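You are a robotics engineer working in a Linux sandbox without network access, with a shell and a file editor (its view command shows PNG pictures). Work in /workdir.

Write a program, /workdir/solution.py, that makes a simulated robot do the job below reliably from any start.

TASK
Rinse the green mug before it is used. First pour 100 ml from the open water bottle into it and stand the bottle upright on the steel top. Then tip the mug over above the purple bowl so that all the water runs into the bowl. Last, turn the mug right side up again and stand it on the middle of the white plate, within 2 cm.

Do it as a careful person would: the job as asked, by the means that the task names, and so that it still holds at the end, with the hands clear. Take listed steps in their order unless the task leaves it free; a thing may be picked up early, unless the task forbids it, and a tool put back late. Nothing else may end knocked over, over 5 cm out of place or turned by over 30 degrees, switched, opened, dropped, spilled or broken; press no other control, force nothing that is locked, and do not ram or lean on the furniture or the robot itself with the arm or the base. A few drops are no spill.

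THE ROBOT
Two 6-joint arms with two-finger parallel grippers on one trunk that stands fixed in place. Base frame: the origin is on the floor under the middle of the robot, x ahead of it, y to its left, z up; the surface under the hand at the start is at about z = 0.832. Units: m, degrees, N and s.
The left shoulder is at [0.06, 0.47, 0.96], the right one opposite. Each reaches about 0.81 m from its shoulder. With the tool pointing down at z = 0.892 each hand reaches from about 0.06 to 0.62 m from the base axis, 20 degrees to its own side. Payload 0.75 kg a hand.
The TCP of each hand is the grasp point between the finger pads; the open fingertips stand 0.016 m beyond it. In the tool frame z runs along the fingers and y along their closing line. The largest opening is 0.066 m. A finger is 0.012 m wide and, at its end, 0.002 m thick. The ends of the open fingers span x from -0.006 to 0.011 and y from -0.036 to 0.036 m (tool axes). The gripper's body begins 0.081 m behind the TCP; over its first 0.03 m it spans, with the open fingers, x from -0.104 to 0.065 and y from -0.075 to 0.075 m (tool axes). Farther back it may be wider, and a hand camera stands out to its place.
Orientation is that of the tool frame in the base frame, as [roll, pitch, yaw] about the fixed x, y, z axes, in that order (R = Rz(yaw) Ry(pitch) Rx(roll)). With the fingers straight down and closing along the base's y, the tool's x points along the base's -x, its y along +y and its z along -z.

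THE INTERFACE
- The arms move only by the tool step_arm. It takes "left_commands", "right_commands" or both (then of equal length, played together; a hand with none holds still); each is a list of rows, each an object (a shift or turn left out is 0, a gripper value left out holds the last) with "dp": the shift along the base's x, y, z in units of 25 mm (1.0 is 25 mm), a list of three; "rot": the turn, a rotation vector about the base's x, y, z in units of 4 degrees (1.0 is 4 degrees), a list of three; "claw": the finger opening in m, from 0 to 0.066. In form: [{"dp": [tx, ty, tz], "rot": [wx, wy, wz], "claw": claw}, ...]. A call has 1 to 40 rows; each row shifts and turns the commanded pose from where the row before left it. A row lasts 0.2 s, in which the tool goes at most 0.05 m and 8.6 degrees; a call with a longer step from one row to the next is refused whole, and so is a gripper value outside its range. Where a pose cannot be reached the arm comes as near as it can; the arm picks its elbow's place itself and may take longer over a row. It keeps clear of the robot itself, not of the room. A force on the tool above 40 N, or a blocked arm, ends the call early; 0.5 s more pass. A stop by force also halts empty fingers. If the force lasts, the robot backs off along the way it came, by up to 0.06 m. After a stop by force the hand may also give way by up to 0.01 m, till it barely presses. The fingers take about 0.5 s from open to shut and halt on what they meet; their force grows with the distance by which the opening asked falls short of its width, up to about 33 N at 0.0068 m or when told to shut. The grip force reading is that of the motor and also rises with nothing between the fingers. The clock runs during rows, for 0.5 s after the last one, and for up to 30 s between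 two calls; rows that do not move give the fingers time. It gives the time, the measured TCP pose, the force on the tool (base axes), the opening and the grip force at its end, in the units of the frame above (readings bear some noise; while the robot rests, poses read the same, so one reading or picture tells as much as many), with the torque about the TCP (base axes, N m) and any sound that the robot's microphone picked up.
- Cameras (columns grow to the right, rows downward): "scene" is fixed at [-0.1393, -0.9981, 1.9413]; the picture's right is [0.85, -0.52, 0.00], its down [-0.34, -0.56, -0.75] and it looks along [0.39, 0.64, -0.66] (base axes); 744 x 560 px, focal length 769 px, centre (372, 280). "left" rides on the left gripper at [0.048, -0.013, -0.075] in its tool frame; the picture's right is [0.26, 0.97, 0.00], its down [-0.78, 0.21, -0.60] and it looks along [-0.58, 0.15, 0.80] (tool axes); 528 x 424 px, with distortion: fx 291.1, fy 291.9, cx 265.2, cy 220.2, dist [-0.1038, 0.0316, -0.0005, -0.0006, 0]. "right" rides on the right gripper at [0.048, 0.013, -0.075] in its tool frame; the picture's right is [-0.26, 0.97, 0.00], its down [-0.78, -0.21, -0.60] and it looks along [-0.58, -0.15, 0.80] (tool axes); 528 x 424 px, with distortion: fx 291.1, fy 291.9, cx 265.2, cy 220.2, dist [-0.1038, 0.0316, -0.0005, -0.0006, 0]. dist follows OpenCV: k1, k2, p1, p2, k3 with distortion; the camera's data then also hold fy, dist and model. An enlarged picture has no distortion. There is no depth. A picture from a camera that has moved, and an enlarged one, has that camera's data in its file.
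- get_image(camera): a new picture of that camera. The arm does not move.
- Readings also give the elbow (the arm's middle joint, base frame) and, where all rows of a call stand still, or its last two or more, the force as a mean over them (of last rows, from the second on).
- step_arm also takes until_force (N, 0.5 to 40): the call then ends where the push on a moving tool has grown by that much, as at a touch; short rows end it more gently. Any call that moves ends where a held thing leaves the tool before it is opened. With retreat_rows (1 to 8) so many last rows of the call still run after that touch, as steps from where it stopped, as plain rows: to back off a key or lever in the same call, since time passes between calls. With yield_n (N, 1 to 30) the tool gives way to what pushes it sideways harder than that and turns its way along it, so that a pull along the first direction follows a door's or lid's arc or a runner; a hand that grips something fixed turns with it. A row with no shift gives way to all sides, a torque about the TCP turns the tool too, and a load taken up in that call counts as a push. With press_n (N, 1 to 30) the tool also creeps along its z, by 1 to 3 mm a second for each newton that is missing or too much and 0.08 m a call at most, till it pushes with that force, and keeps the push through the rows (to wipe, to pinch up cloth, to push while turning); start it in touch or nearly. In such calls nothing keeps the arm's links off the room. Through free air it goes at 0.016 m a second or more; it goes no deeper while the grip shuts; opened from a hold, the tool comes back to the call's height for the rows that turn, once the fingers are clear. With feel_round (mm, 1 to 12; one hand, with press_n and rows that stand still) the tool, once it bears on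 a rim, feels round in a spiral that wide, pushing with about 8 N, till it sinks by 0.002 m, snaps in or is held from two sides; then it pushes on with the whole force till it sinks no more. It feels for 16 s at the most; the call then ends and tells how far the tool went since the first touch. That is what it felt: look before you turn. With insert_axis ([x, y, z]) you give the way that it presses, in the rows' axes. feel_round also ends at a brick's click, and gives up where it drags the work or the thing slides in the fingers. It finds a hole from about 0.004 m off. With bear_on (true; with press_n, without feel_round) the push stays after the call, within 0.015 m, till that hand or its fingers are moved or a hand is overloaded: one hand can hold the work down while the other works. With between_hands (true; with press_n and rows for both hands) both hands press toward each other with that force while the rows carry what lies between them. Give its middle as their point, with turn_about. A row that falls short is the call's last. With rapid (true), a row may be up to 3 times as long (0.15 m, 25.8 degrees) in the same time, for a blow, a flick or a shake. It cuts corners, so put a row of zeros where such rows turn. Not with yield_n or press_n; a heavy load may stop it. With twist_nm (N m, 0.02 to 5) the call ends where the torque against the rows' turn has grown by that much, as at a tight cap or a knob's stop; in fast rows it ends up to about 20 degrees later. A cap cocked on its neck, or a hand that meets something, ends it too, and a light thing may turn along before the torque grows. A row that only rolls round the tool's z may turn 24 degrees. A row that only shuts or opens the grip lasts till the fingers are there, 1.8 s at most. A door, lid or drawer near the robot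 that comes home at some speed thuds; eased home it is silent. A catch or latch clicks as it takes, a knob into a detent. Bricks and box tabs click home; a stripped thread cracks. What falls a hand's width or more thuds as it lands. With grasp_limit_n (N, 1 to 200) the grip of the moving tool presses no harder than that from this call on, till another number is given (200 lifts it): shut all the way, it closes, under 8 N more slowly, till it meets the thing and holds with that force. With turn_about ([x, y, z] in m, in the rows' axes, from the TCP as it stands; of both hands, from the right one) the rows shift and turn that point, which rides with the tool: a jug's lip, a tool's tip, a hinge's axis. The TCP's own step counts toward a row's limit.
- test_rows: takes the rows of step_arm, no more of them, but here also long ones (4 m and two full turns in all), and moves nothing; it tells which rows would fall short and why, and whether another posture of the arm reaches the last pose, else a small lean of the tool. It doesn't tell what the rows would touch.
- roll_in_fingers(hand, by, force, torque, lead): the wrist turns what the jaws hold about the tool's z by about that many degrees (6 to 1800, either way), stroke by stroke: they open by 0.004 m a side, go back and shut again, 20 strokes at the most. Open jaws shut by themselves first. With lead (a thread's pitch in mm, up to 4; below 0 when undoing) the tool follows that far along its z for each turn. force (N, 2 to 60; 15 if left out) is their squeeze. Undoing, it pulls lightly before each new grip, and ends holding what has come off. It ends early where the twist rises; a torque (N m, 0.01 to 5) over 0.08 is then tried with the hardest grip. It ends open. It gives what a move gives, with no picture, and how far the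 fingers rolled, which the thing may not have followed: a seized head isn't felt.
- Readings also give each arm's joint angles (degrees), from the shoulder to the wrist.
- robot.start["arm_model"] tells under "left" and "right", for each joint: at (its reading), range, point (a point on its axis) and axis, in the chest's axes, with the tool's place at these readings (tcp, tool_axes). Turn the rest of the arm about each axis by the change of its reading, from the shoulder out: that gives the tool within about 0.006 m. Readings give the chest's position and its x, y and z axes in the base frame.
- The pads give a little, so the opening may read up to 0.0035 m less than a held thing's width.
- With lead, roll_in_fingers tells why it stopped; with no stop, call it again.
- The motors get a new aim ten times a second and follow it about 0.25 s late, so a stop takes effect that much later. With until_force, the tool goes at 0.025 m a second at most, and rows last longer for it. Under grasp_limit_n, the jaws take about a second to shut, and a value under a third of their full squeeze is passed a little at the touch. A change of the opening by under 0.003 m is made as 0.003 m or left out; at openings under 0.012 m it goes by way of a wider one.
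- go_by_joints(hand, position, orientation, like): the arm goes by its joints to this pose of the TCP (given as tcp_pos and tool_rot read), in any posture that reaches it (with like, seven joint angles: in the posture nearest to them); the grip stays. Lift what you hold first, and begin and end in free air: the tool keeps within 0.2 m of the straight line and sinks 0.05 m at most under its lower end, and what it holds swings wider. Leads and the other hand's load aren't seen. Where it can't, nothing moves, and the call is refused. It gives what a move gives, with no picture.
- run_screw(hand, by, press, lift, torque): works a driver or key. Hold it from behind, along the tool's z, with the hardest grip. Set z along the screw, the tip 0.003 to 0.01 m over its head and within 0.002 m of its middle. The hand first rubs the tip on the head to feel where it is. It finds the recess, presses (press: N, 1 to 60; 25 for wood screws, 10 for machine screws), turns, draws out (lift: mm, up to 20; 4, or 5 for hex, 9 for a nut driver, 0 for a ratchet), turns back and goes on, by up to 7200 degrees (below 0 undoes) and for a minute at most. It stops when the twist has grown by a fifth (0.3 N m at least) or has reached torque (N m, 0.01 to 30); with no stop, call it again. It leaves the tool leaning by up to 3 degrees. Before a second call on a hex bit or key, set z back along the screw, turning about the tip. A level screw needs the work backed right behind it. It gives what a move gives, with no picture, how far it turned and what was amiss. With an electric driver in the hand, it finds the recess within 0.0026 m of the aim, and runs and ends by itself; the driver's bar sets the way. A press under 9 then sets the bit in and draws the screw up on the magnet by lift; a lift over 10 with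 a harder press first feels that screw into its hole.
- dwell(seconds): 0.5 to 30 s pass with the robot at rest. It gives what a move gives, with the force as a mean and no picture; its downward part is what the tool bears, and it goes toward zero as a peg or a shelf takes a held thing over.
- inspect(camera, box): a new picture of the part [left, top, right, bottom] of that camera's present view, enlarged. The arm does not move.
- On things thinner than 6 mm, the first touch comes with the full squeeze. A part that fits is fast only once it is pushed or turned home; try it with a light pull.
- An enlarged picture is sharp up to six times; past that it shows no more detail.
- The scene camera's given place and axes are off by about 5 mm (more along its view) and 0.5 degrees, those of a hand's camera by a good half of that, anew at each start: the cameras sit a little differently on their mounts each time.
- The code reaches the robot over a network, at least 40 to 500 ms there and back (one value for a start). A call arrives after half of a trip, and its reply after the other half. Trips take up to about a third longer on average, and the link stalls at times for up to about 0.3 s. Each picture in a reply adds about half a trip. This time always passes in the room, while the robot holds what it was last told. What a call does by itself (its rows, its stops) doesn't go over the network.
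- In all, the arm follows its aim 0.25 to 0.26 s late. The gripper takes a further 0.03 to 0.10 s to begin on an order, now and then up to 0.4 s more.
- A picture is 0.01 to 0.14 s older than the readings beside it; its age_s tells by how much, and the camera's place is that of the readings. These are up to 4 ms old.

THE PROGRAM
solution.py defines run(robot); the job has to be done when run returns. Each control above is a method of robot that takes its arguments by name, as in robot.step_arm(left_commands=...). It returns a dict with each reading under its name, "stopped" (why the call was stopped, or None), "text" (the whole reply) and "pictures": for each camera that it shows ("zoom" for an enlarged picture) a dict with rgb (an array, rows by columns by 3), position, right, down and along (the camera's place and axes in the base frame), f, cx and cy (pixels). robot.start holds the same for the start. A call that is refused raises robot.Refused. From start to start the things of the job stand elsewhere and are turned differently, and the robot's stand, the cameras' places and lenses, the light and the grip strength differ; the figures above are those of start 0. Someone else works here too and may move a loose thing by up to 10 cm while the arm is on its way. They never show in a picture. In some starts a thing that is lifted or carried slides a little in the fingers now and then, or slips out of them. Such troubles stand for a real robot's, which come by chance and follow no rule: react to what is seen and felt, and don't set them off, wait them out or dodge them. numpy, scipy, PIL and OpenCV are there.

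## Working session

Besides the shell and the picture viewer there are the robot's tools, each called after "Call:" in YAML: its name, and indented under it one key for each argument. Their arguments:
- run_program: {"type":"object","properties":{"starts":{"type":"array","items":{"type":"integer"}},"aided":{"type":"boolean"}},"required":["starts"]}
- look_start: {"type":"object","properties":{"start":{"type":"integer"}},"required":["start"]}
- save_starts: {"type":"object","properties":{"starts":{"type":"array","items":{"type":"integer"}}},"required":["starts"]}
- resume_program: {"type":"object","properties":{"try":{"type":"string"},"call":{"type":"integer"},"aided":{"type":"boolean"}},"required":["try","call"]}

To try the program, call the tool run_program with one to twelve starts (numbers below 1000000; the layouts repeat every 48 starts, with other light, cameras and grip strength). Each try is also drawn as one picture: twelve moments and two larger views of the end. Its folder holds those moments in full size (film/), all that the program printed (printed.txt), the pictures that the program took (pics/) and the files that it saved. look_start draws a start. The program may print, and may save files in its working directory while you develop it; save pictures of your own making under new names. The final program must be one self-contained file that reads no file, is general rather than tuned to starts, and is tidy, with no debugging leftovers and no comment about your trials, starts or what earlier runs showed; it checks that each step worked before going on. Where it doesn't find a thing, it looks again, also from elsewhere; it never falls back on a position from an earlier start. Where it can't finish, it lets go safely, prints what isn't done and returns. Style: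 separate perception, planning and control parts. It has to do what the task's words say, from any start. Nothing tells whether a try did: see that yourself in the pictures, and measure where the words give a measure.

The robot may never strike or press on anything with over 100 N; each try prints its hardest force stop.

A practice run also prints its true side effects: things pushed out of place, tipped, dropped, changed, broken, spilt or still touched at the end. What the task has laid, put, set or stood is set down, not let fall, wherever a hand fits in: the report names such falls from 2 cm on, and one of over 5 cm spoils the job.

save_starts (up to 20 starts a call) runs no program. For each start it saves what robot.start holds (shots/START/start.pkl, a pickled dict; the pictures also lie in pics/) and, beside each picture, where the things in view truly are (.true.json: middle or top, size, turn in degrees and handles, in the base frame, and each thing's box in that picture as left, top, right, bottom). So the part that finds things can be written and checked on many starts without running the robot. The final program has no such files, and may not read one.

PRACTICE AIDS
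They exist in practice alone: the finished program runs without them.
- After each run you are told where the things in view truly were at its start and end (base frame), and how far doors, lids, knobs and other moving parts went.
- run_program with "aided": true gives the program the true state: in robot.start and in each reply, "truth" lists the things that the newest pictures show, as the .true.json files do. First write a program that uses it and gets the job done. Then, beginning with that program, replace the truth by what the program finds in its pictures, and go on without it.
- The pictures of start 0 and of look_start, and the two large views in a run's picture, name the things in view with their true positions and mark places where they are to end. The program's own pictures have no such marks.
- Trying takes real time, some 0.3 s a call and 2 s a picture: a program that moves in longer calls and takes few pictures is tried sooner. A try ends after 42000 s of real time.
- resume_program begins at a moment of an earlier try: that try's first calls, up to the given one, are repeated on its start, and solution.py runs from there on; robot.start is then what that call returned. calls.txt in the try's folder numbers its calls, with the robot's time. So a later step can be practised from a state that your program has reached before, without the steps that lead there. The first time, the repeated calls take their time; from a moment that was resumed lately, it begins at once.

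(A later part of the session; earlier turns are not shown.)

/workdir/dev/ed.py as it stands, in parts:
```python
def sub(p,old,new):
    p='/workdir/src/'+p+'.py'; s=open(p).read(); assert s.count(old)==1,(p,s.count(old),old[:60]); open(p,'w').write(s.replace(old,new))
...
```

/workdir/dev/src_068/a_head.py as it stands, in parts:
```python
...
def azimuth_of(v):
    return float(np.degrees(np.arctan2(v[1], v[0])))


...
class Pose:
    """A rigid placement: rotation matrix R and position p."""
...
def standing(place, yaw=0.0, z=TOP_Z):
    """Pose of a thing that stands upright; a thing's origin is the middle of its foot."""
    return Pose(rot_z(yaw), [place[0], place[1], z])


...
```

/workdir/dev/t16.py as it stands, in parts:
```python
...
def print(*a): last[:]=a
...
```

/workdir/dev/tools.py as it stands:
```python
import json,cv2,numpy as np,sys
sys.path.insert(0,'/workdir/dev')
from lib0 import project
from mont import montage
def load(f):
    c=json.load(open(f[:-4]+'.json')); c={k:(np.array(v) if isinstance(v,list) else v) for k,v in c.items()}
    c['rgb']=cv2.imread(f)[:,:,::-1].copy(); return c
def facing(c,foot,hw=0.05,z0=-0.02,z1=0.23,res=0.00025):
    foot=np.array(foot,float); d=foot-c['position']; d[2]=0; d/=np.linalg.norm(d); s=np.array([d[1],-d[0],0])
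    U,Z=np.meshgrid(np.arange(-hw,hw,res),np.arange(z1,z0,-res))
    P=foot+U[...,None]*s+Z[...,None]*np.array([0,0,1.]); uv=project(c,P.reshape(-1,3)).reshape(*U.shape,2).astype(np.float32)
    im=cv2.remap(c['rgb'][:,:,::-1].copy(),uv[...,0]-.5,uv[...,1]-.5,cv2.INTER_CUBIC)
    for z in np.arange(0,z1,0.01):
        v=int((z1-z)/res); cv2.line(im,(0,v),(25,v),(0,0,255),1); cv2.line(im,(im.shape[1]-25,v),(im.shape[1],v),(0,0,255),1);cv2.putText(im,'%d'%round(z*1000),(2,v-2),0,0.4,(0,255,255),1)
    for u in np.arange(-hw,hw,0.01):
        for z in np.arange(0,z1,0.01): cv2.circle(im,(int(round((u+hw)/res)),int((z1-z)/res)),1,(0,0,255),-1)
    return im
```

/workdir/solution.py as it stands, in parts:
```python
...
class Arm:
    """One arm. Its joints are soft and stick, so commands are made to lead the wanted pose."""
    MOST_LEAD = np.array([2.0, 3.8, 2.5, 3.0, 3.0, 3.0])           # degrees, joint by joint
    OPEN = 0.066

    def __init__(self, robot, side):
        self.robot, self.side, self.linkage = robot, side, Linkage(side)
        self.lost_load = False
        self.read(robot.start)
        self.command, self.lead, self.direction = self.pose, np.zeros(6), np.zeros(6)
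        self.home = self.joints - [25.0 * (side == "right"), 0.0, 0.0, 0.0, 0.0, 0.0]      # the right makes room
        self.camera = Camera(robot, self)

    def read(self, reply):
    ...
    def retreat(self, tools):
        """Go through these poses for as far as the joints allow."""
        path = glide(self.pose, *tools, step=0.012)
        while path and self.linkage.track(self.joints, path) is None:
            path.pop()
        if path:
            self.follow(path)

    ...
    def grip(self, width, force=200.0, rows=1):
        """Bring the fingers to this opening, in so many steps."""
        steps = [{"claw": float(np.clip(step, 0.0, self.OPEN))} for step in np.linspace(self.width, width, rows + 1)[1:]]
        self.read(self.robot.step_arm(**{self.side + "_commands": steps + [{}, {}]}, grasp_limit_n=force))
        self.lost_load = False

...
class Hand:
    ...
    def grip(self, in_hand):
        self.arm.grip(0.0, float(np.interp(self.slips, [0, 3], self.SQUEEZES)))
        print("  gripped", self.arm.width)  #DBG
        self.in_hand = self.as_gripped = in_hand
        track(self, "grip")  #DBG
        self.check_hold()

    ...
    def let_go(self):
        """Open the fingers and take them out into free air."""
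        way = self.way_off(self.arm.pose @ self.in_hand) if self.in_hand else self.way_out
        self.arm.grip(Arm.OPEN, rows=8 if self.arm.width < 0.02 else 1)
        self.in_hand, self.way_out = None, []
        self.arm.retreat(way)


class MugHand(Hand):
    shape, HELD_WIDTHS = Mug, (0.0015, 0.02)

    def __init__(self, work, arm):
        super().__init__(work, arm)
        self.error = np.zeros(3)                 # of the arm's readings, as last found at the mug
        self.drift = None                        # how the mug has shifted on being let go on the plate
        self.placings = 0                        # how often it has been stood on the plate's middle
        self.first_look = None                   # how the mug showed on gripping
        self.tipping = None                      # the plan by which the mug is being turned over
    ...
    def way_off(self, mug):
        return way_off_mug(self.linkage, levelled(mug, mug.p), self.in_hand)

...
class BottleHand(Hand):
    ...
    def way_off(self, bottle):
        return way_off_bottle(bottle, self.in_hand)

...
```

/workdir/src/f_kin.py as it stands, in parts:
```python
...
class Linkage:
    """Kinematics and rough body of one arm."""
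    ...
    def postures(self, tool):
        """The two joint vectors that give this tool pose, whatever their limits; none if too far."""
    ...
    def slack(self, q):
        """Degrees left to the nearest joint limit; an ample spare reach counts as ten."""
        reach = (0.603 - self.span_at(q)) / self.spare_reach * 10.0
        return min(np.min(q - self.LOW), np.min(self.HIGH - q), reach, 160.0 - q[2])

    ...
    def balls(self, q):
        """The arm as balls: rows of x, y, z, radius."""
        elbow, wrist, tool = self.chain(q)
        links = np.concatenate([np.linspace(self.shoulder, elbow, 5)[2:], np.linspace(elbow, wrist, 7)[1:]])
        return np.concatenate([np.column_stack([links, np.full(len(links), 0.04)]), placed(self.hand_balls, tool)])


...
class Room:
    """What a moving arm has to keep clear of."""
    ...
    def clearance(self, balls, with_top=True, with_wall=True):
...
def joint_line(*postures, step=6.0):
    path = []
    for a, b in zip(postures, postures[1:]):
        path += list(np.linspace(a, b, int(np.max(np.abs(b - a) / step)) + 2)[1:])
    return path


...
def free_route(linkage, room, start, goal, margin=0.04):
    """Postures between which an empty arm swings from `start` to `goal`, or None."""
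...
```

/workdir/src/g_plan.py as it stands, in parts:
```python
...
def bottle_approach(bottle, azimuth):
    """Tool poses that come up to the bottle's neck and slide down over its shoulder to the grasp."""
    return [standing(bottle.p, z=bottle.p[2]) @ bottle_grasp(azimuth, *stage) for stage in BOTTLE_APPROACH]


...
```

View /tmp/m129.png

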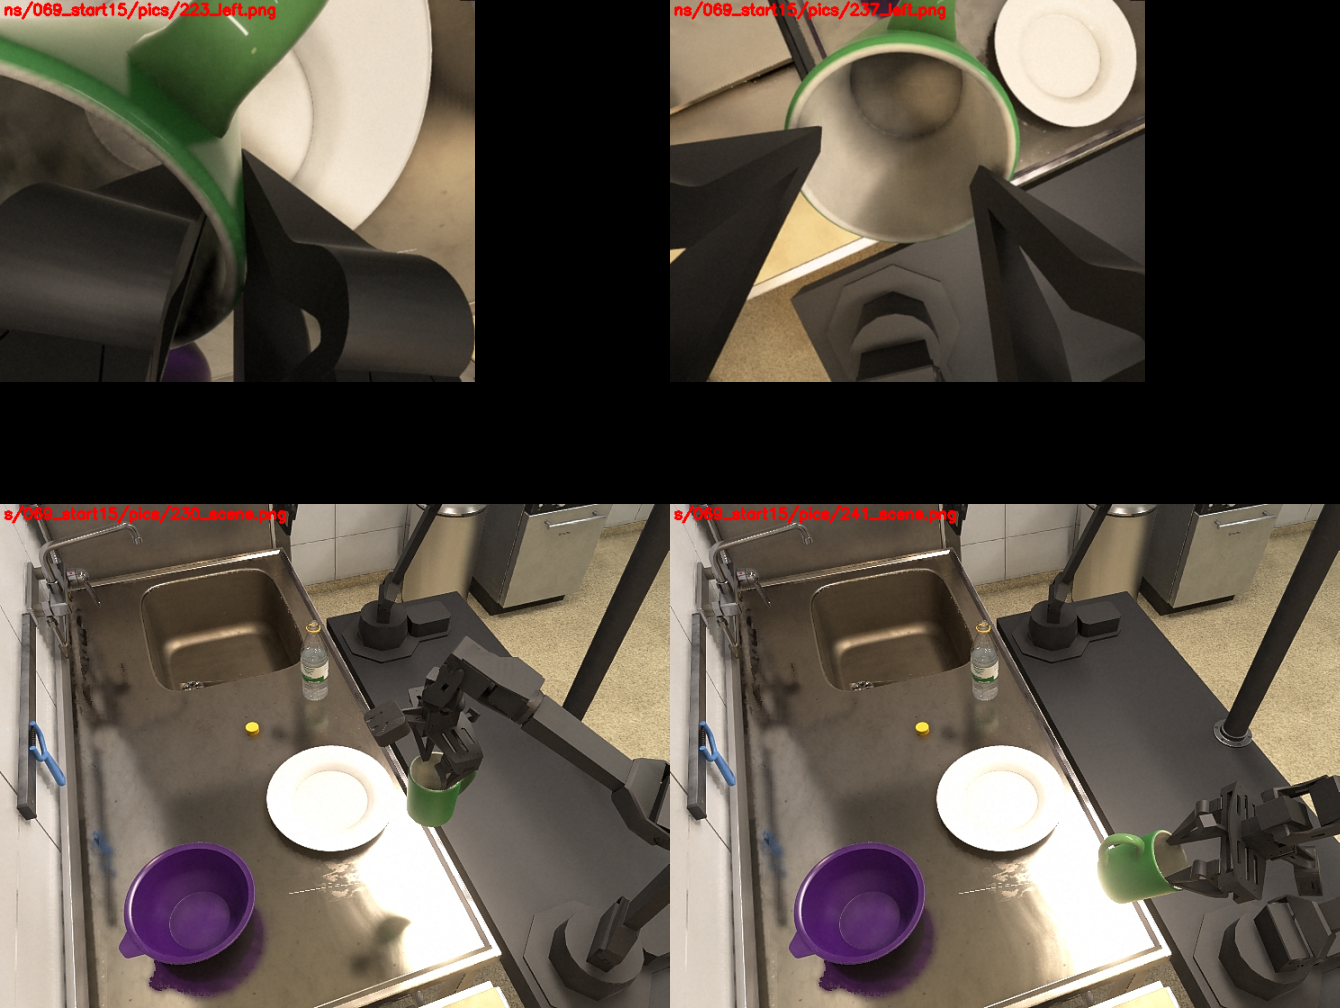

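```bash
cd /workdir; python3 - <<'E'
import sys; sys.path.insert(0,'dev')
from ed import *
sub('j_hands','''        """Open the fingers and take them out into free air."""
        way = self.way_off(self.arm.pose @ self.in_hand) if self.in_hand else self.way_out
        self.arm.grip(Arm.OPEN, rows=8 if self.arm.width < 0.02 else 1)
        self.in_hand, self.way_out = None, []
        self.arm.retreat(way)
''','''        """Open the fingers and take them out into free air. Fingers that have shut on nothing
        leave first: they may both be inside the mug, and would grip it by opening."""
        way = self.way_off(self.arm.pose @ self.in_hand) if self.in_hand else self.way_out
        empty = self.arm.width < Arm.SHUT
        if not empty:
            self.arm.grip(Arm.OPEN, rows=8 if self.arm.width < 0.02 else 1)
        self.in_hand, self.way_out = None, []
        self.arm.retreat(way)
        if empty:
            self.arm.grip(Arm.OPEN)
''')
sub('j_hands','Mug, (0.0015, 0.02)','Mug, (Arm.SHUT, 0.02)')
sub('h_arm','    OPEN = 0.066\n','    OPEN, SHUT = 0.066, 0.0015\n')
E
python3 dev/build.py; python3 -c "import ast;ast.parse(open('solution.py').read())"; cat src/k_pour.py
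```

```text
2281 lines


# ======================================================================================
# Control: pouring
# ======================================================================================

class Pouring:
    """The right hand tilts the bottle while the left hand's camera watches its mouth and the water."""
    TARGET, ENOUGH, FIRST_POUR = 100.0, 97.0, 90.0                # ml
    DRY_TILT = 45.0                              # nothing runs out up to here

    def __init__(self, work, hand, millilitres):
        self.work, self.hand, self.arm, self.camera = work, hand, hand.arm, work.left.camera
        self.millilitres = millilitres
        self.aim = work.things[Mug]              # the mug's place as the right arm reads it
        self.mug = self.camera.sight_near(Mug, Pose(p=self.aim.p), 0.06)
        if self.mug is None:
            raise Lost("the mug is not where it was")
        self.plan = first_good(pour_options(hand.linkage, hand.room(), [self.arm.pose], self.arm.joints), "pour")[1]
        self.tilt, self.gauge = 0.0, None

    def run(self):
        self.lead_up()
        tilt, rate = self.DRY_TILT + 4.0, None
        for _ in range(12):
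            tilt, rate = self.top_up(tilt, rate) if rate else self.pour(tilt)
            if self.millilitres >= self.ENOUGH:
                return
            if rate is None or self.has_slid():
                self.take_aim()
        raise Trouble("the water does not run")

    def has_slid(self):
        return self.hand.measure_hold() > 0.006

    def tool_at(self, tilt):
        lip_height = np.interp(tilt, POUR_TILTS, self.plan.lip_heights)
        return pour_pose(self.aim, self.plan.ahead, tilt, lip_height) @ self.hand.in_hand.inverse()

    def look(self):
        """A picture of the mug and the bottle's mouth, if the mug still stands where it did."""
        view = self.camera.look_closely(self.mug(0.105 * UP), 0.068)
        fit = refine(view, Mug, self.mug, 0.003, 0.3)
        if fit.support < 0.45 or fit.value.gap(self.mug)[0] > 0.004:
            raise Lost("the mug was moved")
        return view

    def expected_bottle(self):
        """The bottle's pose as the left camera should see it."""
        return self.mug @ Pose(p=-self.aim.p) @ self.arm.pose @ self.hand.in_hand

    def aim_by(self, bottle):
        """Correct the aim by where the left camera sees the bottle. Gives the size of the correction."""
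        miss = self.mug.R.T @ (bottle(Bottle.ring) - self.expected_bottle()(Bottle.ring))
        print("  aim", round(self.tilt, 1), miss * 1e3)  #DBG
        self.aim = self.aim.shifted(-miss)
        return np.linalg.norm(miss)

    def lead_up(self):
        """Bring the bottle, tilted but not running, to where its mouth is seen over the mug."""
        self.hand.carry(self.tool_at(0.0), step=0.015)
        self.look()
        self.hand.measure_hold()
        self.hand.carry(*map(self.tool_at, (10.0, 20.0, 30.0, 40.0, self.DRY_TILT)), step=0.015, turn=4.0)
        self.tilt = self.DRY_TILT
        self.take_aim()
        self.hand.trail += [self.tool_at(tilt) @ self.hand.in_hand for tilt in POUR_TILTS[POUR_TILTS > self.DRY_TILT]]
        self.gauge = WaterGauge(self.look(), self.mug)

    def take_aim(self):
        """Search for the bottle's mouth while nothing runs, and bring it to its place."""
        self.hand.measure_hold()
        self.hand.check_seat(BottleHand.MOST_SLIDE if self.millilitres < 60.0 else 0.033)
        for _ in range(4):
            self.arm.settle(self.tool_at(self.tilt), within=0.004)
            bottle = self.camera.sight_near(Bottle, self.expected_bottle(), 0.06)
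            if bottle is None:
                raise Lost("the bottle's mouth does not show")
            if self.aim_by(bottle) < 0.005:
                break

    def tilt_to(self, tilt):
        self.tilt = tilt
        self.arm.move(self.tool_at(tilt), step=0.02, turn=8.0)
        self.hand.check_hold()

    def pour(self, tilt):
        """Tilt on as long as the flow is too thin, and stop it just short of the target.

        Gives the last tilt and the flow at that tilt; no flow if the bottle slid in the fingers."""
        readings, flow, slid = [], 3.0, False
        rate = 0  #DBG
        caution = np.interp(self.millilitres, [20.0, 70.0], [1.0, 0.4])
        try:
            while tilt < POUR_TILTS[-1]:
                before = self.arm.time
                self.tilt_to(tilt)
                view = self.look()
                fit = refine(view, Bottle, self.expected_bottle(), 0.004, 3.0)
                slid = (fit.support < 0.55 or self.aim_by(fit.value) > 0.005) and self.has_slid()
                if slid:
                    break
                held = self.gauge.millilitres(view)
                print("  pour", self.arm.time, round(tilt, 1), held and round(held, 1), round(self.gauge.step, 3), round(fit.support, 2), round(rate, 1))  #DBG
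                if held is None and not readings:
                    tilt += caution * np.interp(tilt, [70.0, 82.0], [2.5, 1.3])
                    continue
                if held is None:
                    break
                readings = (readings or [(before - 1.0, self.millilitres)]) + [(self.arm.time, held)]
                rate, held = trend(readings)
                flow = max(rate, trend(readings, span=7.0)[0], 3.0)        # waves may hide the rise for a while
                cycle = self.arm.time - before
                if held + rate * 1.1 * cycle >= self.FIRST_POUR:
                    break
                if rate < np.clip((self.TARGET - held) / 5.0, 3.0, 8.0):
                    tilt += np.interp(tilt, [70.0, 85.0], [1.4, 0.6])
        finally:
            self.tilt_to(max(self.tilt - 14.0, self.DRY_TILT))
        self.measure()
        return (tilt - 3.0, None) if slid else (tilt, flow)

    def top_up(self, tilt, rate):
        """Let the water run for as long as the missing amount takes."""
        before, resting = self.millilitres, self.tool_at(self.tilt)
        seconds = min((self.TARGET - before) / rate, 5.0)
        running = self.tool_at(min(tilt, POUR_TILTS[-1]))
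        self.arm.follow(glide(self.arm.pose, running, turn=4.0) + [running] * int(seconds / 0.2) + glide(running, resting, turn=8.0))
        self.measure()
        flow = (self.millilitres - before) / seconds
        return (tilt + 1.0, rate) if flow < 0.6 * rate else (tilt, flow)

    def measure(self):
        """Read the gauge once the water is calm."""
        self.arm.rest(2.5)
        self.millilitres = self.gauge.millilitres(self.look()) or self.millilitres
        print("@@ measured", round(self.millilitres, 1), round(self.gauge.step, 3), round(self.gauge.level * 1e3, 2))  #DBG


def trend(readings, span=3.5):
    """Slope and last value of a line through the newest of these (time, value) readings."""
    times, values = np.array(readings).T
    newest = np.arange(len(times)) >= min(np.searchsorted(times, times[-1] - span), len(times) - 3)
    slope, last = np.polyfit(times[newest] - times[-1], values[newest], 1)
    return max(float(slope), 0.0), float(last)
```

Call:
run_program:
  starts: [15,23,48,29]
  aided: true

```text
start 15: the program ran to its end; ended at 355 s after 356 calls; force stops 0; side effects: none; picture: runs/070_start15/film.png
truly, at the start (base frame, m): sparkling water bottle middle [0.3, -0.323, 0.938], turned 135.0 degrees; mug middle [0.298, 0.231, 0.879], turned -90.0 degrees; steel draining top top [0.54, -0.01, 0.832], turned -90.0 degrees; purple mixing bowl middle [0.692, 0.181, 0.879], turned 26.0 degrees; dinner plate middle [0.37, 0.004, 0.844], turned -90.0 degrees; lid middle [0.48, -0.25, 0.838], turned -90.0 degrees
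truly, at the end (base frame, m): sparkling water bottle middle [0.304, -0.326, 0.938], turned 143.0 degrees; mug middle [0.359, 0.007, 0.886], turned -171.0 degrees; steel draining top top [0.54, -0.01, 0.832], turned -90.0 degrees; purple mixing bowl middle [0.692, 0.181, 0.879], turned 26.0 degrees; dinner plate middle [0.37, 0.004, 0.844], turned -90.0 degrees
@@ relocate [ 0.3586 -0.0285  0.8395]
Trouble while trying to pour 100 ml into the mug: the mug is not where it was
@@ relocate [ 0.3586 -0.0286  0.8395]
@@ took -81 96 0.0054 [-19.  11.   4.] lean 4
@@ stood ([0.333, -0.028, 0.886], 0) -164
@@ measured 99.6 0.142 33.51
@@ took -81 96 0.0037 [-15.  12.   5.] lean 4
@@ brim 0.032 [-0.2  0.1  0.7  0.1  0.8 -0.4] ('err rad/tan/z', [-12.0, -18.0, 11.0], 52, 'lever', 0.581)
@@ tipped [ 0.4 -0.1 -0.  -0.  -0.2  0.3] ('err rad/tan/z', [-34.0, -40.0, 16.0], 153, 'lever', 0.558)
@@ off 10.0 drift rad/tan [-2.4 -0.4 -1.3] axis [7. 5. 6.] -156
The job is done.

start 23: the program ran to its end; ended at 302 s after 366 calls; force stops 0; side effects: none; picture: runs/070_start23/film.png
truly, at the start (base frame, m): sparkling water bottle middle [0.361, -0.216, 0.938], turned 123.0 degrees; mug middle [0.316, 0.223, 0.879], turned -90.0 degrees; steel draining top top [0.54, -0.01, 0.832], turned -90.0 degrees; purple mixing bowl middle [0.729, 0.172, 0.879], turned -22.0 degrees; dinner plate middle [0.37, 0.007, 0.844], turned -90.0 degrees; lid middle [0.48, -0.25, 0.838], turned -90.0 degrees
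truly, at the end (base frame, m): sparkling water bottle middle [0.348, -0.209, 0.938], turned 150.0 degrees; mug middle [0.368, 0.001, 0.886], turned -139.0 degrees; steel draining top top [0.54, -0.01, 0.832], turned -90.0 degrees; purple mixing bowl middle [0.729, 0.172, 0.879], turned -22.0 degrees; dinner plate middle [0.37, 0.007, 0.844], turned -90.0 degrees
@@ relocate [ 0.3411 -0.0342  0.8395]
@@ took -81 96 0.005 [10. 11.  3.] lean 1
@@ stood ([0.336, -0.026, 0.886], 0) -166
@@ measured 81.0 0.148 28.5
@@ measured 91.1 0.139 31.24
@@ measured 101.8 0.148 34.09
Trouble while trying to stand the bottle on the top: the right arm has no free way
Trouble while trying to withdraw: the right arm has no free way
@@ took -87 96 0.0055 [ 6. 18.  2.] lean 0
@@ brim 0.049 [-0.   0.4  0.1 -0.5  0.6 -0.3] ('err rad/tan/z', [-14.0, 2.0, 1.0], 51, 'lever', 0.605)
@@ tipped [-0.1 -0.  -0.   0.6 -0.   0.2] ('err rad/tan/z', [-21.0, -8.0, 10.0], 151, 'lever', 0.589)
@@ off 12.6 drift rad/tan [ 0.3  3.6 -1.6] axis [11.  6.  6.] -149
The job is done.

start 48: the program ran to its end; ended at 397 s after 419 calls; force stops 1, the hardest at 40 N; side effects: none; picture: runs/070_start48/film.png
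truly, at the start (base frame, m): sparkling water bottle middle [0.446, -0.427, 0.938], turned -71.0 degrees; mug middle [0.251, 0.098, 0.879], turned -90.0 degrees; steel draining top top [0.54, -0.06, 0.832], turned -90.0 degrees; purple mixing bowl middle [0.662, 0.16, 0.879], turned 158.0 degrees; dinner plate middle [0.37, -0.137, 0.844], turned -90.0 degrees; lid middle [0.48, -0.3, 0.838], turned -90.0 degrees
truly, at the end (base frame, m): sparkling water bottle middle [0.454, -0.43, 0.938], turned -55.0 degrees; mug middle [0.359, -0.141, 0.886], turned -151.0 degrees; steel draining top top [0.54, -0.06, 0.832], turned -90.0 degrees; purple mixing bowl middle [0.662, 0.16, 0.879], turned 158.0 degrees; dinner plate middle [0.37, -0.137, 0.844], turned -90.0 degrees; lid middle [0.48, -0.3, 0.838], turned -90.0 degrees
truly, parts that move: tap spout turns from 0 (shut) to -50 (open) degrees: 0 at the start, 0 to 0 on the way, 0 at the end
@@ measured 89.8 0.173 30.87
@@ measured 94.2 0.173 32.06
@@ measured 101.7 0.175 34.07
@@ took -157 96 0.0043 [-13.  -5.   6.] lean 3
@@ brim 0.038 [-0.3  0.1  0.6  0.7  0.6 -1. ] ('err rad/tan/z', [10.0, -2.0, 8.0], 49, 'lever', 0.58)
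@@ tipped [ 0.4  0.3 -0.2 -0.   0.2  0.7] ('err rad/tan/z', [5.0, -11.0, 9.0], 149, 'lever', 0.56)
@@ off 15.8 drift rad/tan [-12.5   3.9  -1. ] axis [ 0. 16.  7.] -86
Trouble while trying to stand the mug on the plate: the mug stands 16 mm off the plate's middle
Trouble while trying to stand the mug on the plate: the mug is not where it was
@@ took -114 96 0.0043 [-19.  -9.   4.] lean 19
@@ stop left stopped in row 3 (left hand):  [-7.  11.7 -3. ] [ 65.  48.  43.  -1.  70. 121.] 0.583 353.1
@@ off 12.1 drift rad/tan [-7.1 -0.7 -0.7] axis [5. 4. 7.] -131
The job is done.

start 29: the program ran to its end; ended at 429 s after 452 calls; force stops 0; side effects: none; picture: runs/070_start29/film.png
truly, at the start (base frame, m): sparkling water bottle middle [0.444, -0.314, 0.938], turned 10.0 degrees; mug middle [0.33, 0.266, 0.879], turned -90.0 degrees; steel draining top top [0.59, -0.01, 0.832], turned -90.0 degrees; purple mixing bowl middle [0.711, 0.212, 0.879], turned -13.0 degrees; dinner plate middle [0.372, -0.049, 0.844], turned 104.0 degrees; lid middle [0.53, -0.25, 0.838], turned -90.0 degrees
truly, at the end (base frame, m): sparkling water bottle middle [0.442, -0.315, 0.938], turned 23.0 degrees; mug middle [0.368, -0.054, 0.886], turned -145.0 degrees; steel draining top top [0.59, -0.01, 0.832], turned -90.0 degrees; purple mixing bowl middle [0.711, 0.212, 0.879], turned -13.0 degrees; dinner plate middle [0.372, -0.049, 0.844], turned 104.0 degrees
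@@ relocate [0.319  0.1694 0.832 ]
Trouble while trying to pour 100 ml into the mug: the mug is not where it was
@@ relocate [0.319  0.1691 0.832 ]
@@ took -81 96 0.0053 [17. -9.  8.] lean 7
@@ stood ([0.32, 0.161, 0.879], 0) -154
@@ measured 97.6 0.175 32.98
@@ took -78 96 0.0049 [13. -7.  5.] lean 7
@@ brim 0.048 [ 0.   0.9 -1.  -0.3  1.2  0.1] ('err rad/tan/z', [4.0, 14.0, 2.0], 48, 'lever', 0.597)
@@ tipped [-0.1 -0.7  1.   0.7 -0.8  0.1] ('err rad/tan/z', [4.0, 57.0, 1.0], 146, 'lever', 0.574)
@@ off 21.2 drift rad/tan [-6.2 12.3 -1.1] axis [17. 13.  6.] -159
Trouble while trying to stand the mug on the plate: the mug stands 21 mm off the plate's middle
@@ took -72 96 0.0049 [ 12. -11.   3.] lean 9
@@ off 12.4 drift rad/tan [-5.9  9.9 -1.8] axis [11.  5.  6.] -166
The job is done.
```

```bash
cd /workdir; cp -r src dev/src_070; grep -n -B32 -A12 "no free way" runs/070_start23/log.txt | cut -c1-200 | head -80
```

```text
134-  pour 118.2 85.1 None 0.02 0.85 0
135-  aim 86.4 [-0.1918  0.2778  0.396 ]
136-  pour 119.1 86.4 None 0.006 0.85 0
137-  aim 87.7 [-0.0386  0.4361  0.4653]
138-  pour 120.1 87.7 33.1 0.041 0.84 0
139-  aim 87.7 [-0.0414 -0.0607 -0.1234]
140-  pour 121.0 87.7 31.6 0.095 0.84 16.6
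141-  aim 87.7 [-0.3843  0.3222  0.1656]
142-  pour 122.0 87.7 45.8 0.079 0.83 11.9
143-  aim 88.3 [ 0.1287 -0.0519 -0.1396]
144-  pour 122.9 88.3 43.4 0.085 0.84 6.8
145-  aim 88.9 [ 0.0944 -0.084   0.3037]
146-  pour 123.9 88.9 52.7 0.106 0.84 4.8
147-  aim 89.5 [-0.3786  0.2605  0.1498]
148-  pour 124.8 89.5 66.2 0.143 0.83 6.4
149-  aim 89.5 [ 0.2976 -0.0648  0.0619]
150-  pour 125.8 89.5 77.2 0.137 0.83 7.5
151-@@ measured 81.0 0.148 28.5
152-  label 0.5 0.6 0.03
153-@@ measured 91.1 0.139 31.24
154-  label 1.5 0.63 0.03
155-@@ measured 101.8 0.148 34.09
156-  sight scene plate 0 0.86 0.89 fit [0.3636 0.0072 0.8479] 0.9 0.89 0.7
157-  sight scene bowl 0 0.91 0.82 fit [0.7081 0.1845 0.8503] 0.6 0.85 0.7
158-  label 2.0 0.63 0.02
159-  label 2.0 0.66 0.03
160-  label 2.0 0.66 0.02
161-    settled right [0.  0.9 0.9] 0.2 1 lead [-0.3 -0.1  0.1 -0.7  0.3  0.5]
162-    track bottle hover 152 err [ -3. -18.  -8.] tilt 3 0 at [0.355, -0.218, 0.98] w 0.0559
163-    touch right 41 34/2.9(3) 27/2.8(3) 22/2.1(4) 19/3.3(4) 14/2.7(3) 11/2.9(5) 6/2.5(3) 2/2.1(3) 2/9.7(12) end [1.8 0.6 1.8]
164-    track bottle down 160 err [ -6. -17.  -9.] tilt 4 0 at [0.354, -0.217, 0.94] w 0.0552
165-  aside [ 0.3507 -0.1853  0.8452] [ 0.3481 -0.1843  0.8445] 0.91
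166:Trouble while trying to stand the bottle on the top: the right arm has no free way
167:Trouble while trying to withdraw: the right arm has no free way
168-  sight scene bottle 0 0.69 0.9 fit [ 0.3447 -0.2074  0.8467] 0.3 0.91 6.7
169-  sight scene mug 0 0.83 0.89 fit [ 0.3505 -0.0073  0.8645] 0.6 0.92 1.5
170-  sight scene plate 1 0.84 0.79 fit [0.3637 0.0071 0.8479] 0.9 0.89 0.7
171-  sight scene bowl 0 0.9 0.82 fit [0.708  0.1846 0.8505] 0.7 0.84 0.7
172-    plan look at the mug 2.75
173-  sight left mug 0 0.71 1.0 fit [ 0.3506 -0.0018  0.8398] 4.6 1.0 0.6
174-    handle score 0.83
175-  sight scene mug 0 0.82 0.89 fit [ 0.3508 -0.0065  0.8652] 0.6 0.94 1.4
176-  sight scene plate 0 0.85 0.9 fit [0.3637 0.0072 0.848 ] 0.9 0.89 0.7
177-  sight scene bowl 0 0.91 0.82 fit [0.7081 0.1847 0.8505] 0.6 0.85 0.7
178-    plan take the mug 1.04
179-  sight left mug 0 0.68 0.71 fit [ 0.3475 -0.0169  0.8406] 1.5 0.98 0.3
```

```bash
cd /workdir; cat src/f_kin.py
```

```text
# ======================================================================================
# Planning: kinematics and clearance
# ======================================================================================

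FINGERTIP = np.array([0.004, 0.0, 0.015])        # midway between the fingers' ends, in the tool frame


class Trouble(Exception):
    """A step did not work out."""


class Linkage:
    """Kinematics and rough body of one arm."""
    UPPER_ARM, FOREARM, HAND, ELBOW_OFFSET = 0.3059, 0.300, 0.1997, 11.31
    LOW = np.array([-175.0, -104.0, 2.0, -175.0, -105.0, -175.0])
    HIGH = np.array([175.0, 70.0, 178.0, 175.0, 126.0, 175.0])

    def __init__(self, side):
        self.sign = 1.0 if side == "right" else -1.0
        self.shoulder = np.array([0.06, -0.47 * self.sign, 0.96])
        self.camera = np.array([0.048, 0.013 * self.sign, -0.075])
        self.longest_lever = 0.58 if side == "right" else 0.69     # at which the shoulder raises bottle or mug
        self.spare_reach = 0.025 if side == "right" else 0.014
        self.outstretched = 0.56 if side == "right" else 0.51      # span at which friction under load nears a force stop
        self.hand_balls = np.array(                                # x, y, z, radius in the tool frame
            [[0.003, side * 0.034, 0.008, 0.008] for side in (-1, 1)]
            + [[0.004, side * 0.040, -0.018, 0.013] for side in (-1, 1)]
            + [[0.000, side * 0.045, -0.055, 0.021] for side in (-1, 1)]
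            + [[0.000, y, -0.100, 0.022] for y in (-0.056, -0.02, 0.02, 0.056)]
            + [[0.047, 0.013 * self.sign, -0.090, 0.022], [-0.082, 0.0, -0.112, 0.031], [-0.045, 0.0, -0.12, 0.02],
               [0.0, 0.0, -0.135, 0.036], [0.0, 0.0, -0.17, 0.036]])

    def chain(self, q):
        """Elbow, wrist and tool pose at these joint angles."""
        base = rot_z(self.sign * q[0])
        elbow = self.shoulder + base @ rot_y(q[1] + self.ELBOW_OFFSET)[:, 2] * self.UPPER_ARM
        forearm = base @ rot_y(q[1] + q[2])
        wrist = elbow + forearm[:, 2] * self.FOREARM
        R = forearm @ rot_z(self.sign * q[3]) @ rot_y(q[4]) @ rot_z(self.sign * q[5])
        return elbow, wrist, Pose(R, wrist + self.HAND * R[:, 2])

    def tool(self, q):
        return self.chain(q)[2]

    def span(self, tool):
        """Distance from shoulder to wrist at this tool pose."""
        return np.linalg.norm(tool.p - self.HAND * tool.axis - self.shoulder)

    def hoisted(self, tool, rise):
        """The tool pose raised by the shoulder alone, with its orientation kept."""
        reach = tool.p - self.HAND * tool.axis - self.shoulder
        height = reach[2] + rise
        outward = np.sqrt(max(reach @ reach - height ** 2, 0.01))
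        return tool.shifted(outward * heading(azimuth_of(reach)) + height * UP - reach)

    def postures(self, tool):
        """The two joint vectors that give this tool pose, whatever their limits; none if too far."""
        reach = tool.p - self.HAND * tool.axis - self.shoulder
        span, a, b = np.linalg.norm(reach), self.UPPER_ARM, self.FOREARM
        if not 0.05 < span < a + b - 1e-4:
            return []
        azimuth = azimuth_of(reach)
        lean = np.degrees(np.arccos(reach[2] / span) - np.arccos((a * a + span * span - b * b) / (2 * a * span)))
        bend = 180.0 - np.degrees(np.arccos((a * a + b * b - span * span) / (2 * a * b)))
        M = (rot_z(azimuth) @ rot_y(lean + bend)).T @ tool.R
        return [np.array([self.sign * azimuth, lean - self.ELBOW_OFFSET, bend + self.ELBOW_OFFSET,
                          self.sign * azimuth_of(flip * M[:, 2]), flip * np.degrees(np.arccos(np.clip(M[2, 2], -1, 1))),
                          self.sign * azimuth_of(flip * M[2, :] * [-1, 1, 0])]) for flip in (1, -1)]

    def span_at(self, q):
        return (self.UPPER_ARM + self.FOREARM) * np.cos(np.radians(q[2] - self.ELBOW_OFFSET) / 2)

    def slack(self, q):
        """Degrees left to the nearest joint limit; an ample spare reach counts as ten."""
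        reach = (0.603 - self.span_at(q)) / self.spare_reach * 10.0
        return min(np.min(q - self.LOW), np.min(self.HIGH - q), reach, 160.0 - q[2])

    def lever(self, q):
        """How far from the shoulder the weight of arm and load acts."""
        _, wrist, tool = self.chain(q)
        return level_distance(self.shoulder, wrist + 0.35 * (tool.p - wrist))

    def track(self, start, tools):
        """Joint vectors that follow these tool poses from `start` on, or None where they can't."""
        path = [start]
        for tool in tools:
            options = [path[-1] + wrap(q - path[-1]) for q in self.postures(tool)]
            q = min(options, key=lambda q: np.abs(q - path[-1]).sum(), default=None)
            if q is None or self.slack(q) < min(0.0, self.slack(start)) - 0.5 or np.abs(q - path[-1]).max() > 40.0:
                return None
            path.append(q)
        return path[1:]

    def balls(self, q):
        """The arm as balls: rows of x, y, z, radius."""
        elbow, wrist, tool = self.chain(q)
        links = np.concatenate([np.linspace(self.shoulder, elbow, 5)[2:], np.linspace(elbow, wrist, 7)[1:]])
        return np.concatenate([np.column_stack([links, np.full(len(links), 0.04)]), placed(self.hand_balls, tool)])


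def placed(balls, pose):
    return np.column_stack([pose(balls[:, :3]), balls[:, 3]])


def lathe(profile):
    """Balls that line a round thing, from rows of (radius, height)."""
    points = np.concatenate([circle(radius - 0.006, height, np.arange(0.0, 360.0, 45.0)) for radius, height in profile])
    return np.column_stack([points, np.full(len(points), 0.007)])


BODIES = {Mug: lathe([(0.037, 0.007), (0.038, 0.05), (0.039, 0.088)]),
          Bottle: lathe([(0.032, 0.007), (0.032, 0.07), (0.032, 0.135), (0.023, 0.16), (0.015, 0.185), (0.015, 0.206)])}

POSTS = {Mug: [(0.0, 0.0, 0.039, 0.095), (0.06, 0.0, 0.018, 0.085)],      # upright cylinders: x, y, radius, height
         Bottle: [(0.0, 0.0, 0.032, 0.16), (0.0, 0.0, 0.02, 0.213)],
         Plate: [(x, y, 0.015, 0.025) for x, y, _ in circle(0.12, 0.0, np.arange(0.0, 360.0, 15.0))],
         Bowl: [(0.0, 0.0, 0.1, 0.04)] + [(x, y, 0.016, 0.095) for x, y, _ in circle(0.11, 0.0, np.arange(0.0, 360.0, 12.0))],
         Lid: [(0.0, 0.0, 0.016, 0.013)]}


class Room:
    """What a moving arm has to keep clear of."""
    WALL_X = 0.89
    TAP = np.array([0.76, -0.72, 0.16, 1.19])                      # x, y, radius, z of its top

    def __init__(self, things, other_arm=None):
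        self.things, self.other_arm = things, other_arm
        self.posts = np.array([self.TAP] + [[*pose([x, y, 0.0])[:2], radius, pose.p[2] + height] for shape, pose in things.items()
                                            for x, y, radius, height in POSTS[shape]])

    @property
    def front_x(self):
        """From here on the top is surely flat: far enough from the robot, or behind where things stand."""
        return min([0.28] + [pose.p[0] - min(shape.radius, 0.11) + 0.03 for shape, pose in self.things.items()])

    def having(self, shape, pose):
        return Room({**self.things, shape: pose}, self.other_arm)

    def shifted(self, shift):
        return Room({shape: pose.shifted(shift) for shape, pose in self.things.items()}, self.other_arm)

    def without(self, *shapes):
        return Room({shape: pose for shape, pose in self.things.items() if shape not in shapes}, self.other_arm)

    def vacancy(self, place):
        """Level distance from this place to the nearest thing's outline."""
        return min(level_distance(place, pose.p) - shape.radius for shape, pose in self.things.items())

    def clearance(self, balls, with_top=True, with_wall=True):
        points, radii = balls[:, :3], balls[:, 3]
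        aside = np.linalg.norm(points[:, None, :2] - self.posts[:, :2], axis=2) - self.posts[:, 2]
        above = points[:, None, 2] - self.posts[:, 3]
        outside = np.hypot(np.maximum(aside, 0), np.maximum(above, 0)) + np.minimum(np.maximum(aside, above), 0)
        gaps = [outside.min(axis=1)]
        if with_wall:
            gaps.append(self.WALL_X - points[:, 0])
        if with_top:
            gaps.append(points[:, 2] - TOP_Z)
        if self.other_arm is not None:
            apart = np.linalg.norm(points[:, None] - self.other_arm[:, :3], axis=2) - self.other_arm[:, 3]
            gaps.append(apart.min(axis=1) - 0.02)
        return float(np.min(np.array(gaps) - radii))


def glide(*poses, step=0.02, turn=6.0):
    """Closely spaced poses along straight lines through these; the first is left out."""
    path = []
    for a, b in zip(poses, poses[1:]):
        distance, angle = a.gap(b)
        count = int(np.ceil(max(distance / step, angle / turn, 1e-6)))
        path += [a.toward(b, k / count) for k in range(1, count + 1)]
    return path


def joint_line(*postures, step=6.0):
    path = []
    for a, b in zip(postures, postures[1:]):
        path += list(np.linspace(a, b, int(np.max(np.abs(b - a) / step)) + 2)[1:])
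    return path


def in_stairs(linkage, start, path):
    """The path with shoulder and elbow taking turns wherever they would work against each other in
    an outstretched arm, as their friction would add up to a force stop. The raising joint goes first,
    and the other one always goes along a little."""
    stairs, climbing = [start], False
    for before, q in zip([start, *path], [*path, None]):
        opposed = (q is not None and np.prod((q - before)[1:3]) < 0.0
                   and max(linkage.span_at(q), linkage.span_at(before)) > linkage.outstretched)
        if climbing and (not opposed or abs(before[2] - stairs[-1][2]) > 7.0):
            corner = (stairs[-1] + before) / 2
            rise = np.abs(before - stairs[-1])[1:3] / 2
            rise += rise[::-1] * [0.1, 0.5]
            corner += [0.0, -rise[0], -rise[1], 0.0, rise.sum() * np.cos(np.radians(corner[3])), 0.0]
            stairs += joint_line(stairs[-1], corner, before, step=np.array([2.0, 2.0, 3.0, 6.0, 6.0, 7.0]))
        climbing = opposed
        if q is not None and not opposed:
            stairs.append(q)
    return stairs[1:]


def free_route(linkage, room, start, goal, margin=0.04):
    """Postures between which an empty arm swings from `start` to `goal`, or None."""
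    def raised(q, by):
        return q - [0.0, by, 0.3 * by, 0.0, 0.0, 0.0]

    gaps = [room.clearance(linkage.balls(q)) for q in (start, goal)]
    needed = min(margin, min(gaps) - 0.005)
    detours = [[raised(start, by), raised(goal, by), goal] for by in (12.0, 25.0, 40.0)]
    for route in [[goal], *detours] if gaps[0] > 0.015 else [*detours, [goal]]:
        if all(linkage.slack(q) > -0.5 + min(0.0, linkage.slack(start)) and room.clearance(linkage.balls(q)) > needed
               for q in joint_line(start, *route)):
            return route
    return None


def pointing(azimuth, pitch, camera_above):
    """Tool orientation with the fingers towards `azimuth`, `pitch` below level, closing level."""
    return rot_z(azimuth) @ rot_y(90.0 + pitch) @ rot_z(180.0 if camera_above else 0.0)


def gazing(linkage, target, azimuth, elevation, distance, above_fingers=0.0):
    """Tool pose whose camera sees `target` between the fingertips, or some degrees above them."""
    R = pointing(azimuth, elevation - 26.0 + above_fingers, camera_above=True)
    sight = R @ rot_y(above_fingers) @ unit(FINGERTIP - linkage.camera)
    return Pose(R, target - distance * sight - R @ linkage.camera)
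```

```bash
cd /workdir; cat dev/base.py; python3 - <<'E'
import json,glob
for f in sorted(glob.glob('runs/070_start23/pics/*.json')):
    if 'true' in f: continue
    d=json.load(open(f)); n=int(f.split('/')[-1][:3])
    if 245<n<300: print(f.split('/')[-1], d.get('camera'), d.get('position'))
E
grep -n " 16[0-9]\.\| 17[0-9]\." runs/070_start23/calls.txt
```

```text
import sys,pickle,json,glob,time,os; sys.path.insert(0,'/workdir/dev')
for f in sorted(glob.glob('/workdir/src/*.py')): exec(compile(open(f).read(),f,'exec'))
from tools import load,montage,facing
np.set_printoptions(precision=3,suppress=True,linewidth=200)
def shot(s):
    r=pickle.load(open(f'/workdir/shots/{s}/start.pkl','rb')); T={}
    for c in('scene','left','right'):
        for t in json.load(open(f'/workdir/shots/{s}/pics/000_{c}.true.json'))['things']: T[t['name'].split()[-1]]=t
    return r,T
246_zoom.json None [0.6251, 0.7268, 1.669]
247_scene.json None [0.6251, 0.7268, 1.669]
252_left.json None [0.297, 0.0199, 1.1827]
253_zoom.json None [0.297, 0.0198, 1.1828]
254_zoom.json None [0.297, 0.0198, 1.1828]
255_scene.json None [0.6251, 0.7268, 1.669]
256_zoom.json None [0.6251, 0.7268, 1.669]
257_scene.json None [0.6251, 0.7268, 1.669]
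258_zoom.json None [0.6251, 0.7268, 1.669]
259_scene.json None [0.6251, 0.7268, 1.669]
260_zoom.json None [0.6251, 0.7268, 1.669]
262_left.json None [0.2429, -0.0409, 1.094]
263_zoom.json None [0.2429, -0.0409, 1.094]
265_left.json None [0.3005, -0.0202, 1.0474]
266_zoom.json None [0.3005, -0.0202, 1.0472]
269_left.json None [0.3006, -0.0177, 1.0512]
270_zoom.json None [0.3007, -0.0178, 1.051]
275_left.json None [0.2984, -0.0192, 0.9707]
276_left.json None [0.2984, -0.0192, 0.9707]
278_left.json None [0.2975, -0.0183, 0.9915]
279_left.json None [0.2975, -0.0183, 0.9916]
281_left.json None [0.3177, 0.0286, 1.001]
282_left.json None [0.3174, 0.0286, 1.0002]
284_left.json None [0.3387, 0.0729, 1.0007]
285_left.json None [0.3387, 0.0729, 1.0005]
288_left.json None [0.3668, 0.1174, 1.0156]
289_left.json None [0.3667, 0.1174, 1.0157]
291_left.json None [0.3941, 0.1554, 1.0154]
292_left.json None [0.3942, 0.1554, 1.0152]
294_left.json None [0.4261, 0.1916, 1.0105]
295_left.json None [0.4262, 0.1915, 1.0105]
297_left.json None [0.461, 0.2237, 1.009]
298_left.json None [0.4611, 0.2237, 1.009]
208:208 160.1 s step_arm
209:209 160.2 s get_image
210:210 161.6 s step_arm
211:211 165.2 s step_arm
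212:212 165.3 s inspect
213:213 166.7 s step_arm
214:214 167.9 s step_arm
215:215 170.3 s go_by_joints
216:216 170.3 s get_image
217:217 170.7 s inspect
218:218 170.8 s get_image
219:219 171.1 s inspect
220:220 171.3 s get_image
221:221 171.5 s inspect
222:222 171.7 s get_image
223:223 171.8 s inspect
224:224 172.0 s get_image
225:225 173.0 s go_by_joints
226:226 176.1 s go_by_joints
227:227 177.2 s go_by_joints
```

```bash
cd /workdir; cat > dev/t17.py <<'E'
exec(open('/workdir/dev/base.py').read())
D='runs/070_start23/pics/'
def tool_of(f,side):
    d=json.load(open(f)); s=1 if side=='right' else -1
    C=np.array([[-0.26*s,0.97,0],[-0.78,-0.21*s,-0.6],[-0.58,-0.15*s,0.8]]).T
    U,_,V=np.linalg.svd(np.array([d['right'],d['down'],d['along']]).T@C.T); R=U@V
    return Pose(R,np.array(d['position'])-R@[0.048,0.013*s,-0.075])
fs=sorted(f for f in glob.glob(D+'*.json') if 'true' not in f)
for f in fs:
    n=int(f.split('/')[-1][:3])
    if 225<n<240: print(f, json.load(open(f))['position'])
L,R=Linkage('left'),Linkage('right')
fl=[f for f in fs if 'left' in f and int(f.split('/')[-1][:3])<240][-1]; print(fl)
ql=L.postures(tool_of(fl,'left')); print(ql)
things={Bottle:standing([.345,-.207]),Mug:standing([.35,-.007],-166,0.84),Plate:standing([.364,.007]),Bowl:standing([.708,.185])}
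for az in (70,85,100,115,130):
    t=bottle_approach(standing([.348,-.184],z=.8445),az)[0]
    for q in R.postures(t):
        if R.slack(q)<0: continue
        home=np.array([35,23.6,34.5,0,122.7,60])
        for other in (L.balls(ql[0]),None):
            room=Room(things,other)
            print(az,q.round(),round(room.clearance(R.balls(q)),3),round(room.clearance(R.balls(home)),3),free_route(R,room,q,home) is not None)
E
python3 dev/t17.py
```

```text
runs/070_start23/pics/231_right.json [0.2951, -0.1609, 0.8973]
runs/070_start23/pics/234_zoom.json [0.1556, -0.1047, 0.9797]
runs/070_start23/pics/239_scene.json [0.6251, 0.7268, 1.669]
runs/070_start23/pics/137_left.json
[array([ 83.079,   4.567, 102.519, -76.833,  54.832, -84.448]), array([ 83.079,   4.567, 102.519, 103.167, -54.832,  95.552])]
70 [ -14.  -15.  155.   94.   86. -140.] 0.091 0.118 True
70 [ -14.  -15.  155.   94.   86. -140.] 0.091 0.118 True
70 [-14. -15. 155. -86. -86.  40.] 0.091 0.118 True
70 [-14. -15. 155. -86. -86.  40.] 0.091 0.118 True
85 [ -14.    1.  137.   84.   96. -139.] 0.092 0.118 True
85 [ -14.    1.  137.   84.   96. -139.] 0.092 0.118 True
85 [-14.   1. 137. -96. -96.  41.] 0.092 0.118 True
85 [-14.   1. 137. -96. -96.  41.] 0.092 0.118 True
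100 [ -10.   14.  118.   77.  104. -134.] 0.091 0.118 True
100 [ -10.   14.  118.   77.  104. -134.] 0.091 0.118 True
100 [ -10.   14.  118. -103. -104.   46.] 0.091 0.118 True
100 [ -10.   14.  118. -103. -104.   46.] 0.091 0.118 True
115 [  -4.   27.   97.   73.  114. -127.] 0.092 0.118 True
115 [  -4.   27.   97.   73.  114. -127.] 0.092 0.118 True
130 [   2.   40.   74.   73.  124. -119.] 0.095 0.118 True
130 [   2.   40.   74.   73.  124. -119.] 0.095 0.118 True
```

```bash
cd /workdir; cat >> dev/t17.py <<'E'
print('---')
t=tool_of(D+'231_right.json','right'); print(azimuth_of(t.axis), R.postures(t))
az=azimuth_of(t.axis)
t=bottle_approach(standing([.348,-.184],z=.8445),az)[0]
for q in R.postures(t):
    for other in (L.balls(ql[0]),None):
        room=Room(things,other)
        print(az,q.round(),R.slack(q),round(room.clearance(R.balls(q)),3),round(room.clearance(R.balls(home)),3),free_route(R,room,q,home) is not None)
        print([round(room.clearance(R.balls(p)),3) for p in joint_line(q,home,step=15)])
E
python3 dev/t17.py | sed -n '/---/,$p'; grep -n "plan take the bottle" -A6 runs/070_start23/log.txt
```

```text
---
-21.28729276840619 [array([ 71.543,  28.353, 118.108, -87.62 ,  91.534, 146.262]), array([ 71.543,  28.353, 118.108,  92.38 , -91.534, -33.738])]
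-21.28729276840619 [ 95.  23. 103. -74. 111. 129.] 14.91720418530872 0.046 0.118 False
[-0.011, -0.023, 0.024, 0.059, 0.118]
-21.28729276840619 [ 95.  23. 103. -74. 111. 129.] 14.91720418530872 0.115 0.118 True
[0.069, 0.035, 0.024, 0.059, 0.118]
-21.28729276840619 [  95.   23.  103.  106. -111.  -51.] -6.082795814691281 0.046 0.118 False
[0.008, -0.018, -0.044, -0.061, -0.052, -0.037, -0.026, -0.026, -0.013, 0.01, 0.042, 0.062, 0.081, 0.114, 0.097, 0.118]
-21.28729276840619 [  95.   23.  103.  106. -111.  -51.] -6.082795814691281 0.115 0.118 True
[0.104, 0.096, 0.101, 0.12, 0.137, 0.155, 0.17, 0.164, 0.162, 0.165, 0.168, 0.158, 0.142, 0.114, 0.097, 0.118]
68:    plan take the bottle 1.18
69-  aside [ 0.3644 -0.1889  0.844 ] [ 0.3602 -0.1882  0.8429] 0.89
70-  stage 0 off [ 8.0416 51.4953 14.1269] 1.0
71-    settled right [-1.1  0.  -2.7] 0.2 0 lead [-0.2 -0.1 -0.8 -0.7  0.  -0.1]
72-  aside [ 0.3613 -0.1962  0.8441] [ 0.3601 -0.1956  0.8442] 0.99
73-  stage 1 off [ 0.9193 -7.3667  3.9966] 0.2
74-    settled right [ 0.3  0.9 -0.5] 0.2 0 lead [-0.2 -2.1  0.2 -0.6 -0.2 -0.1]
```

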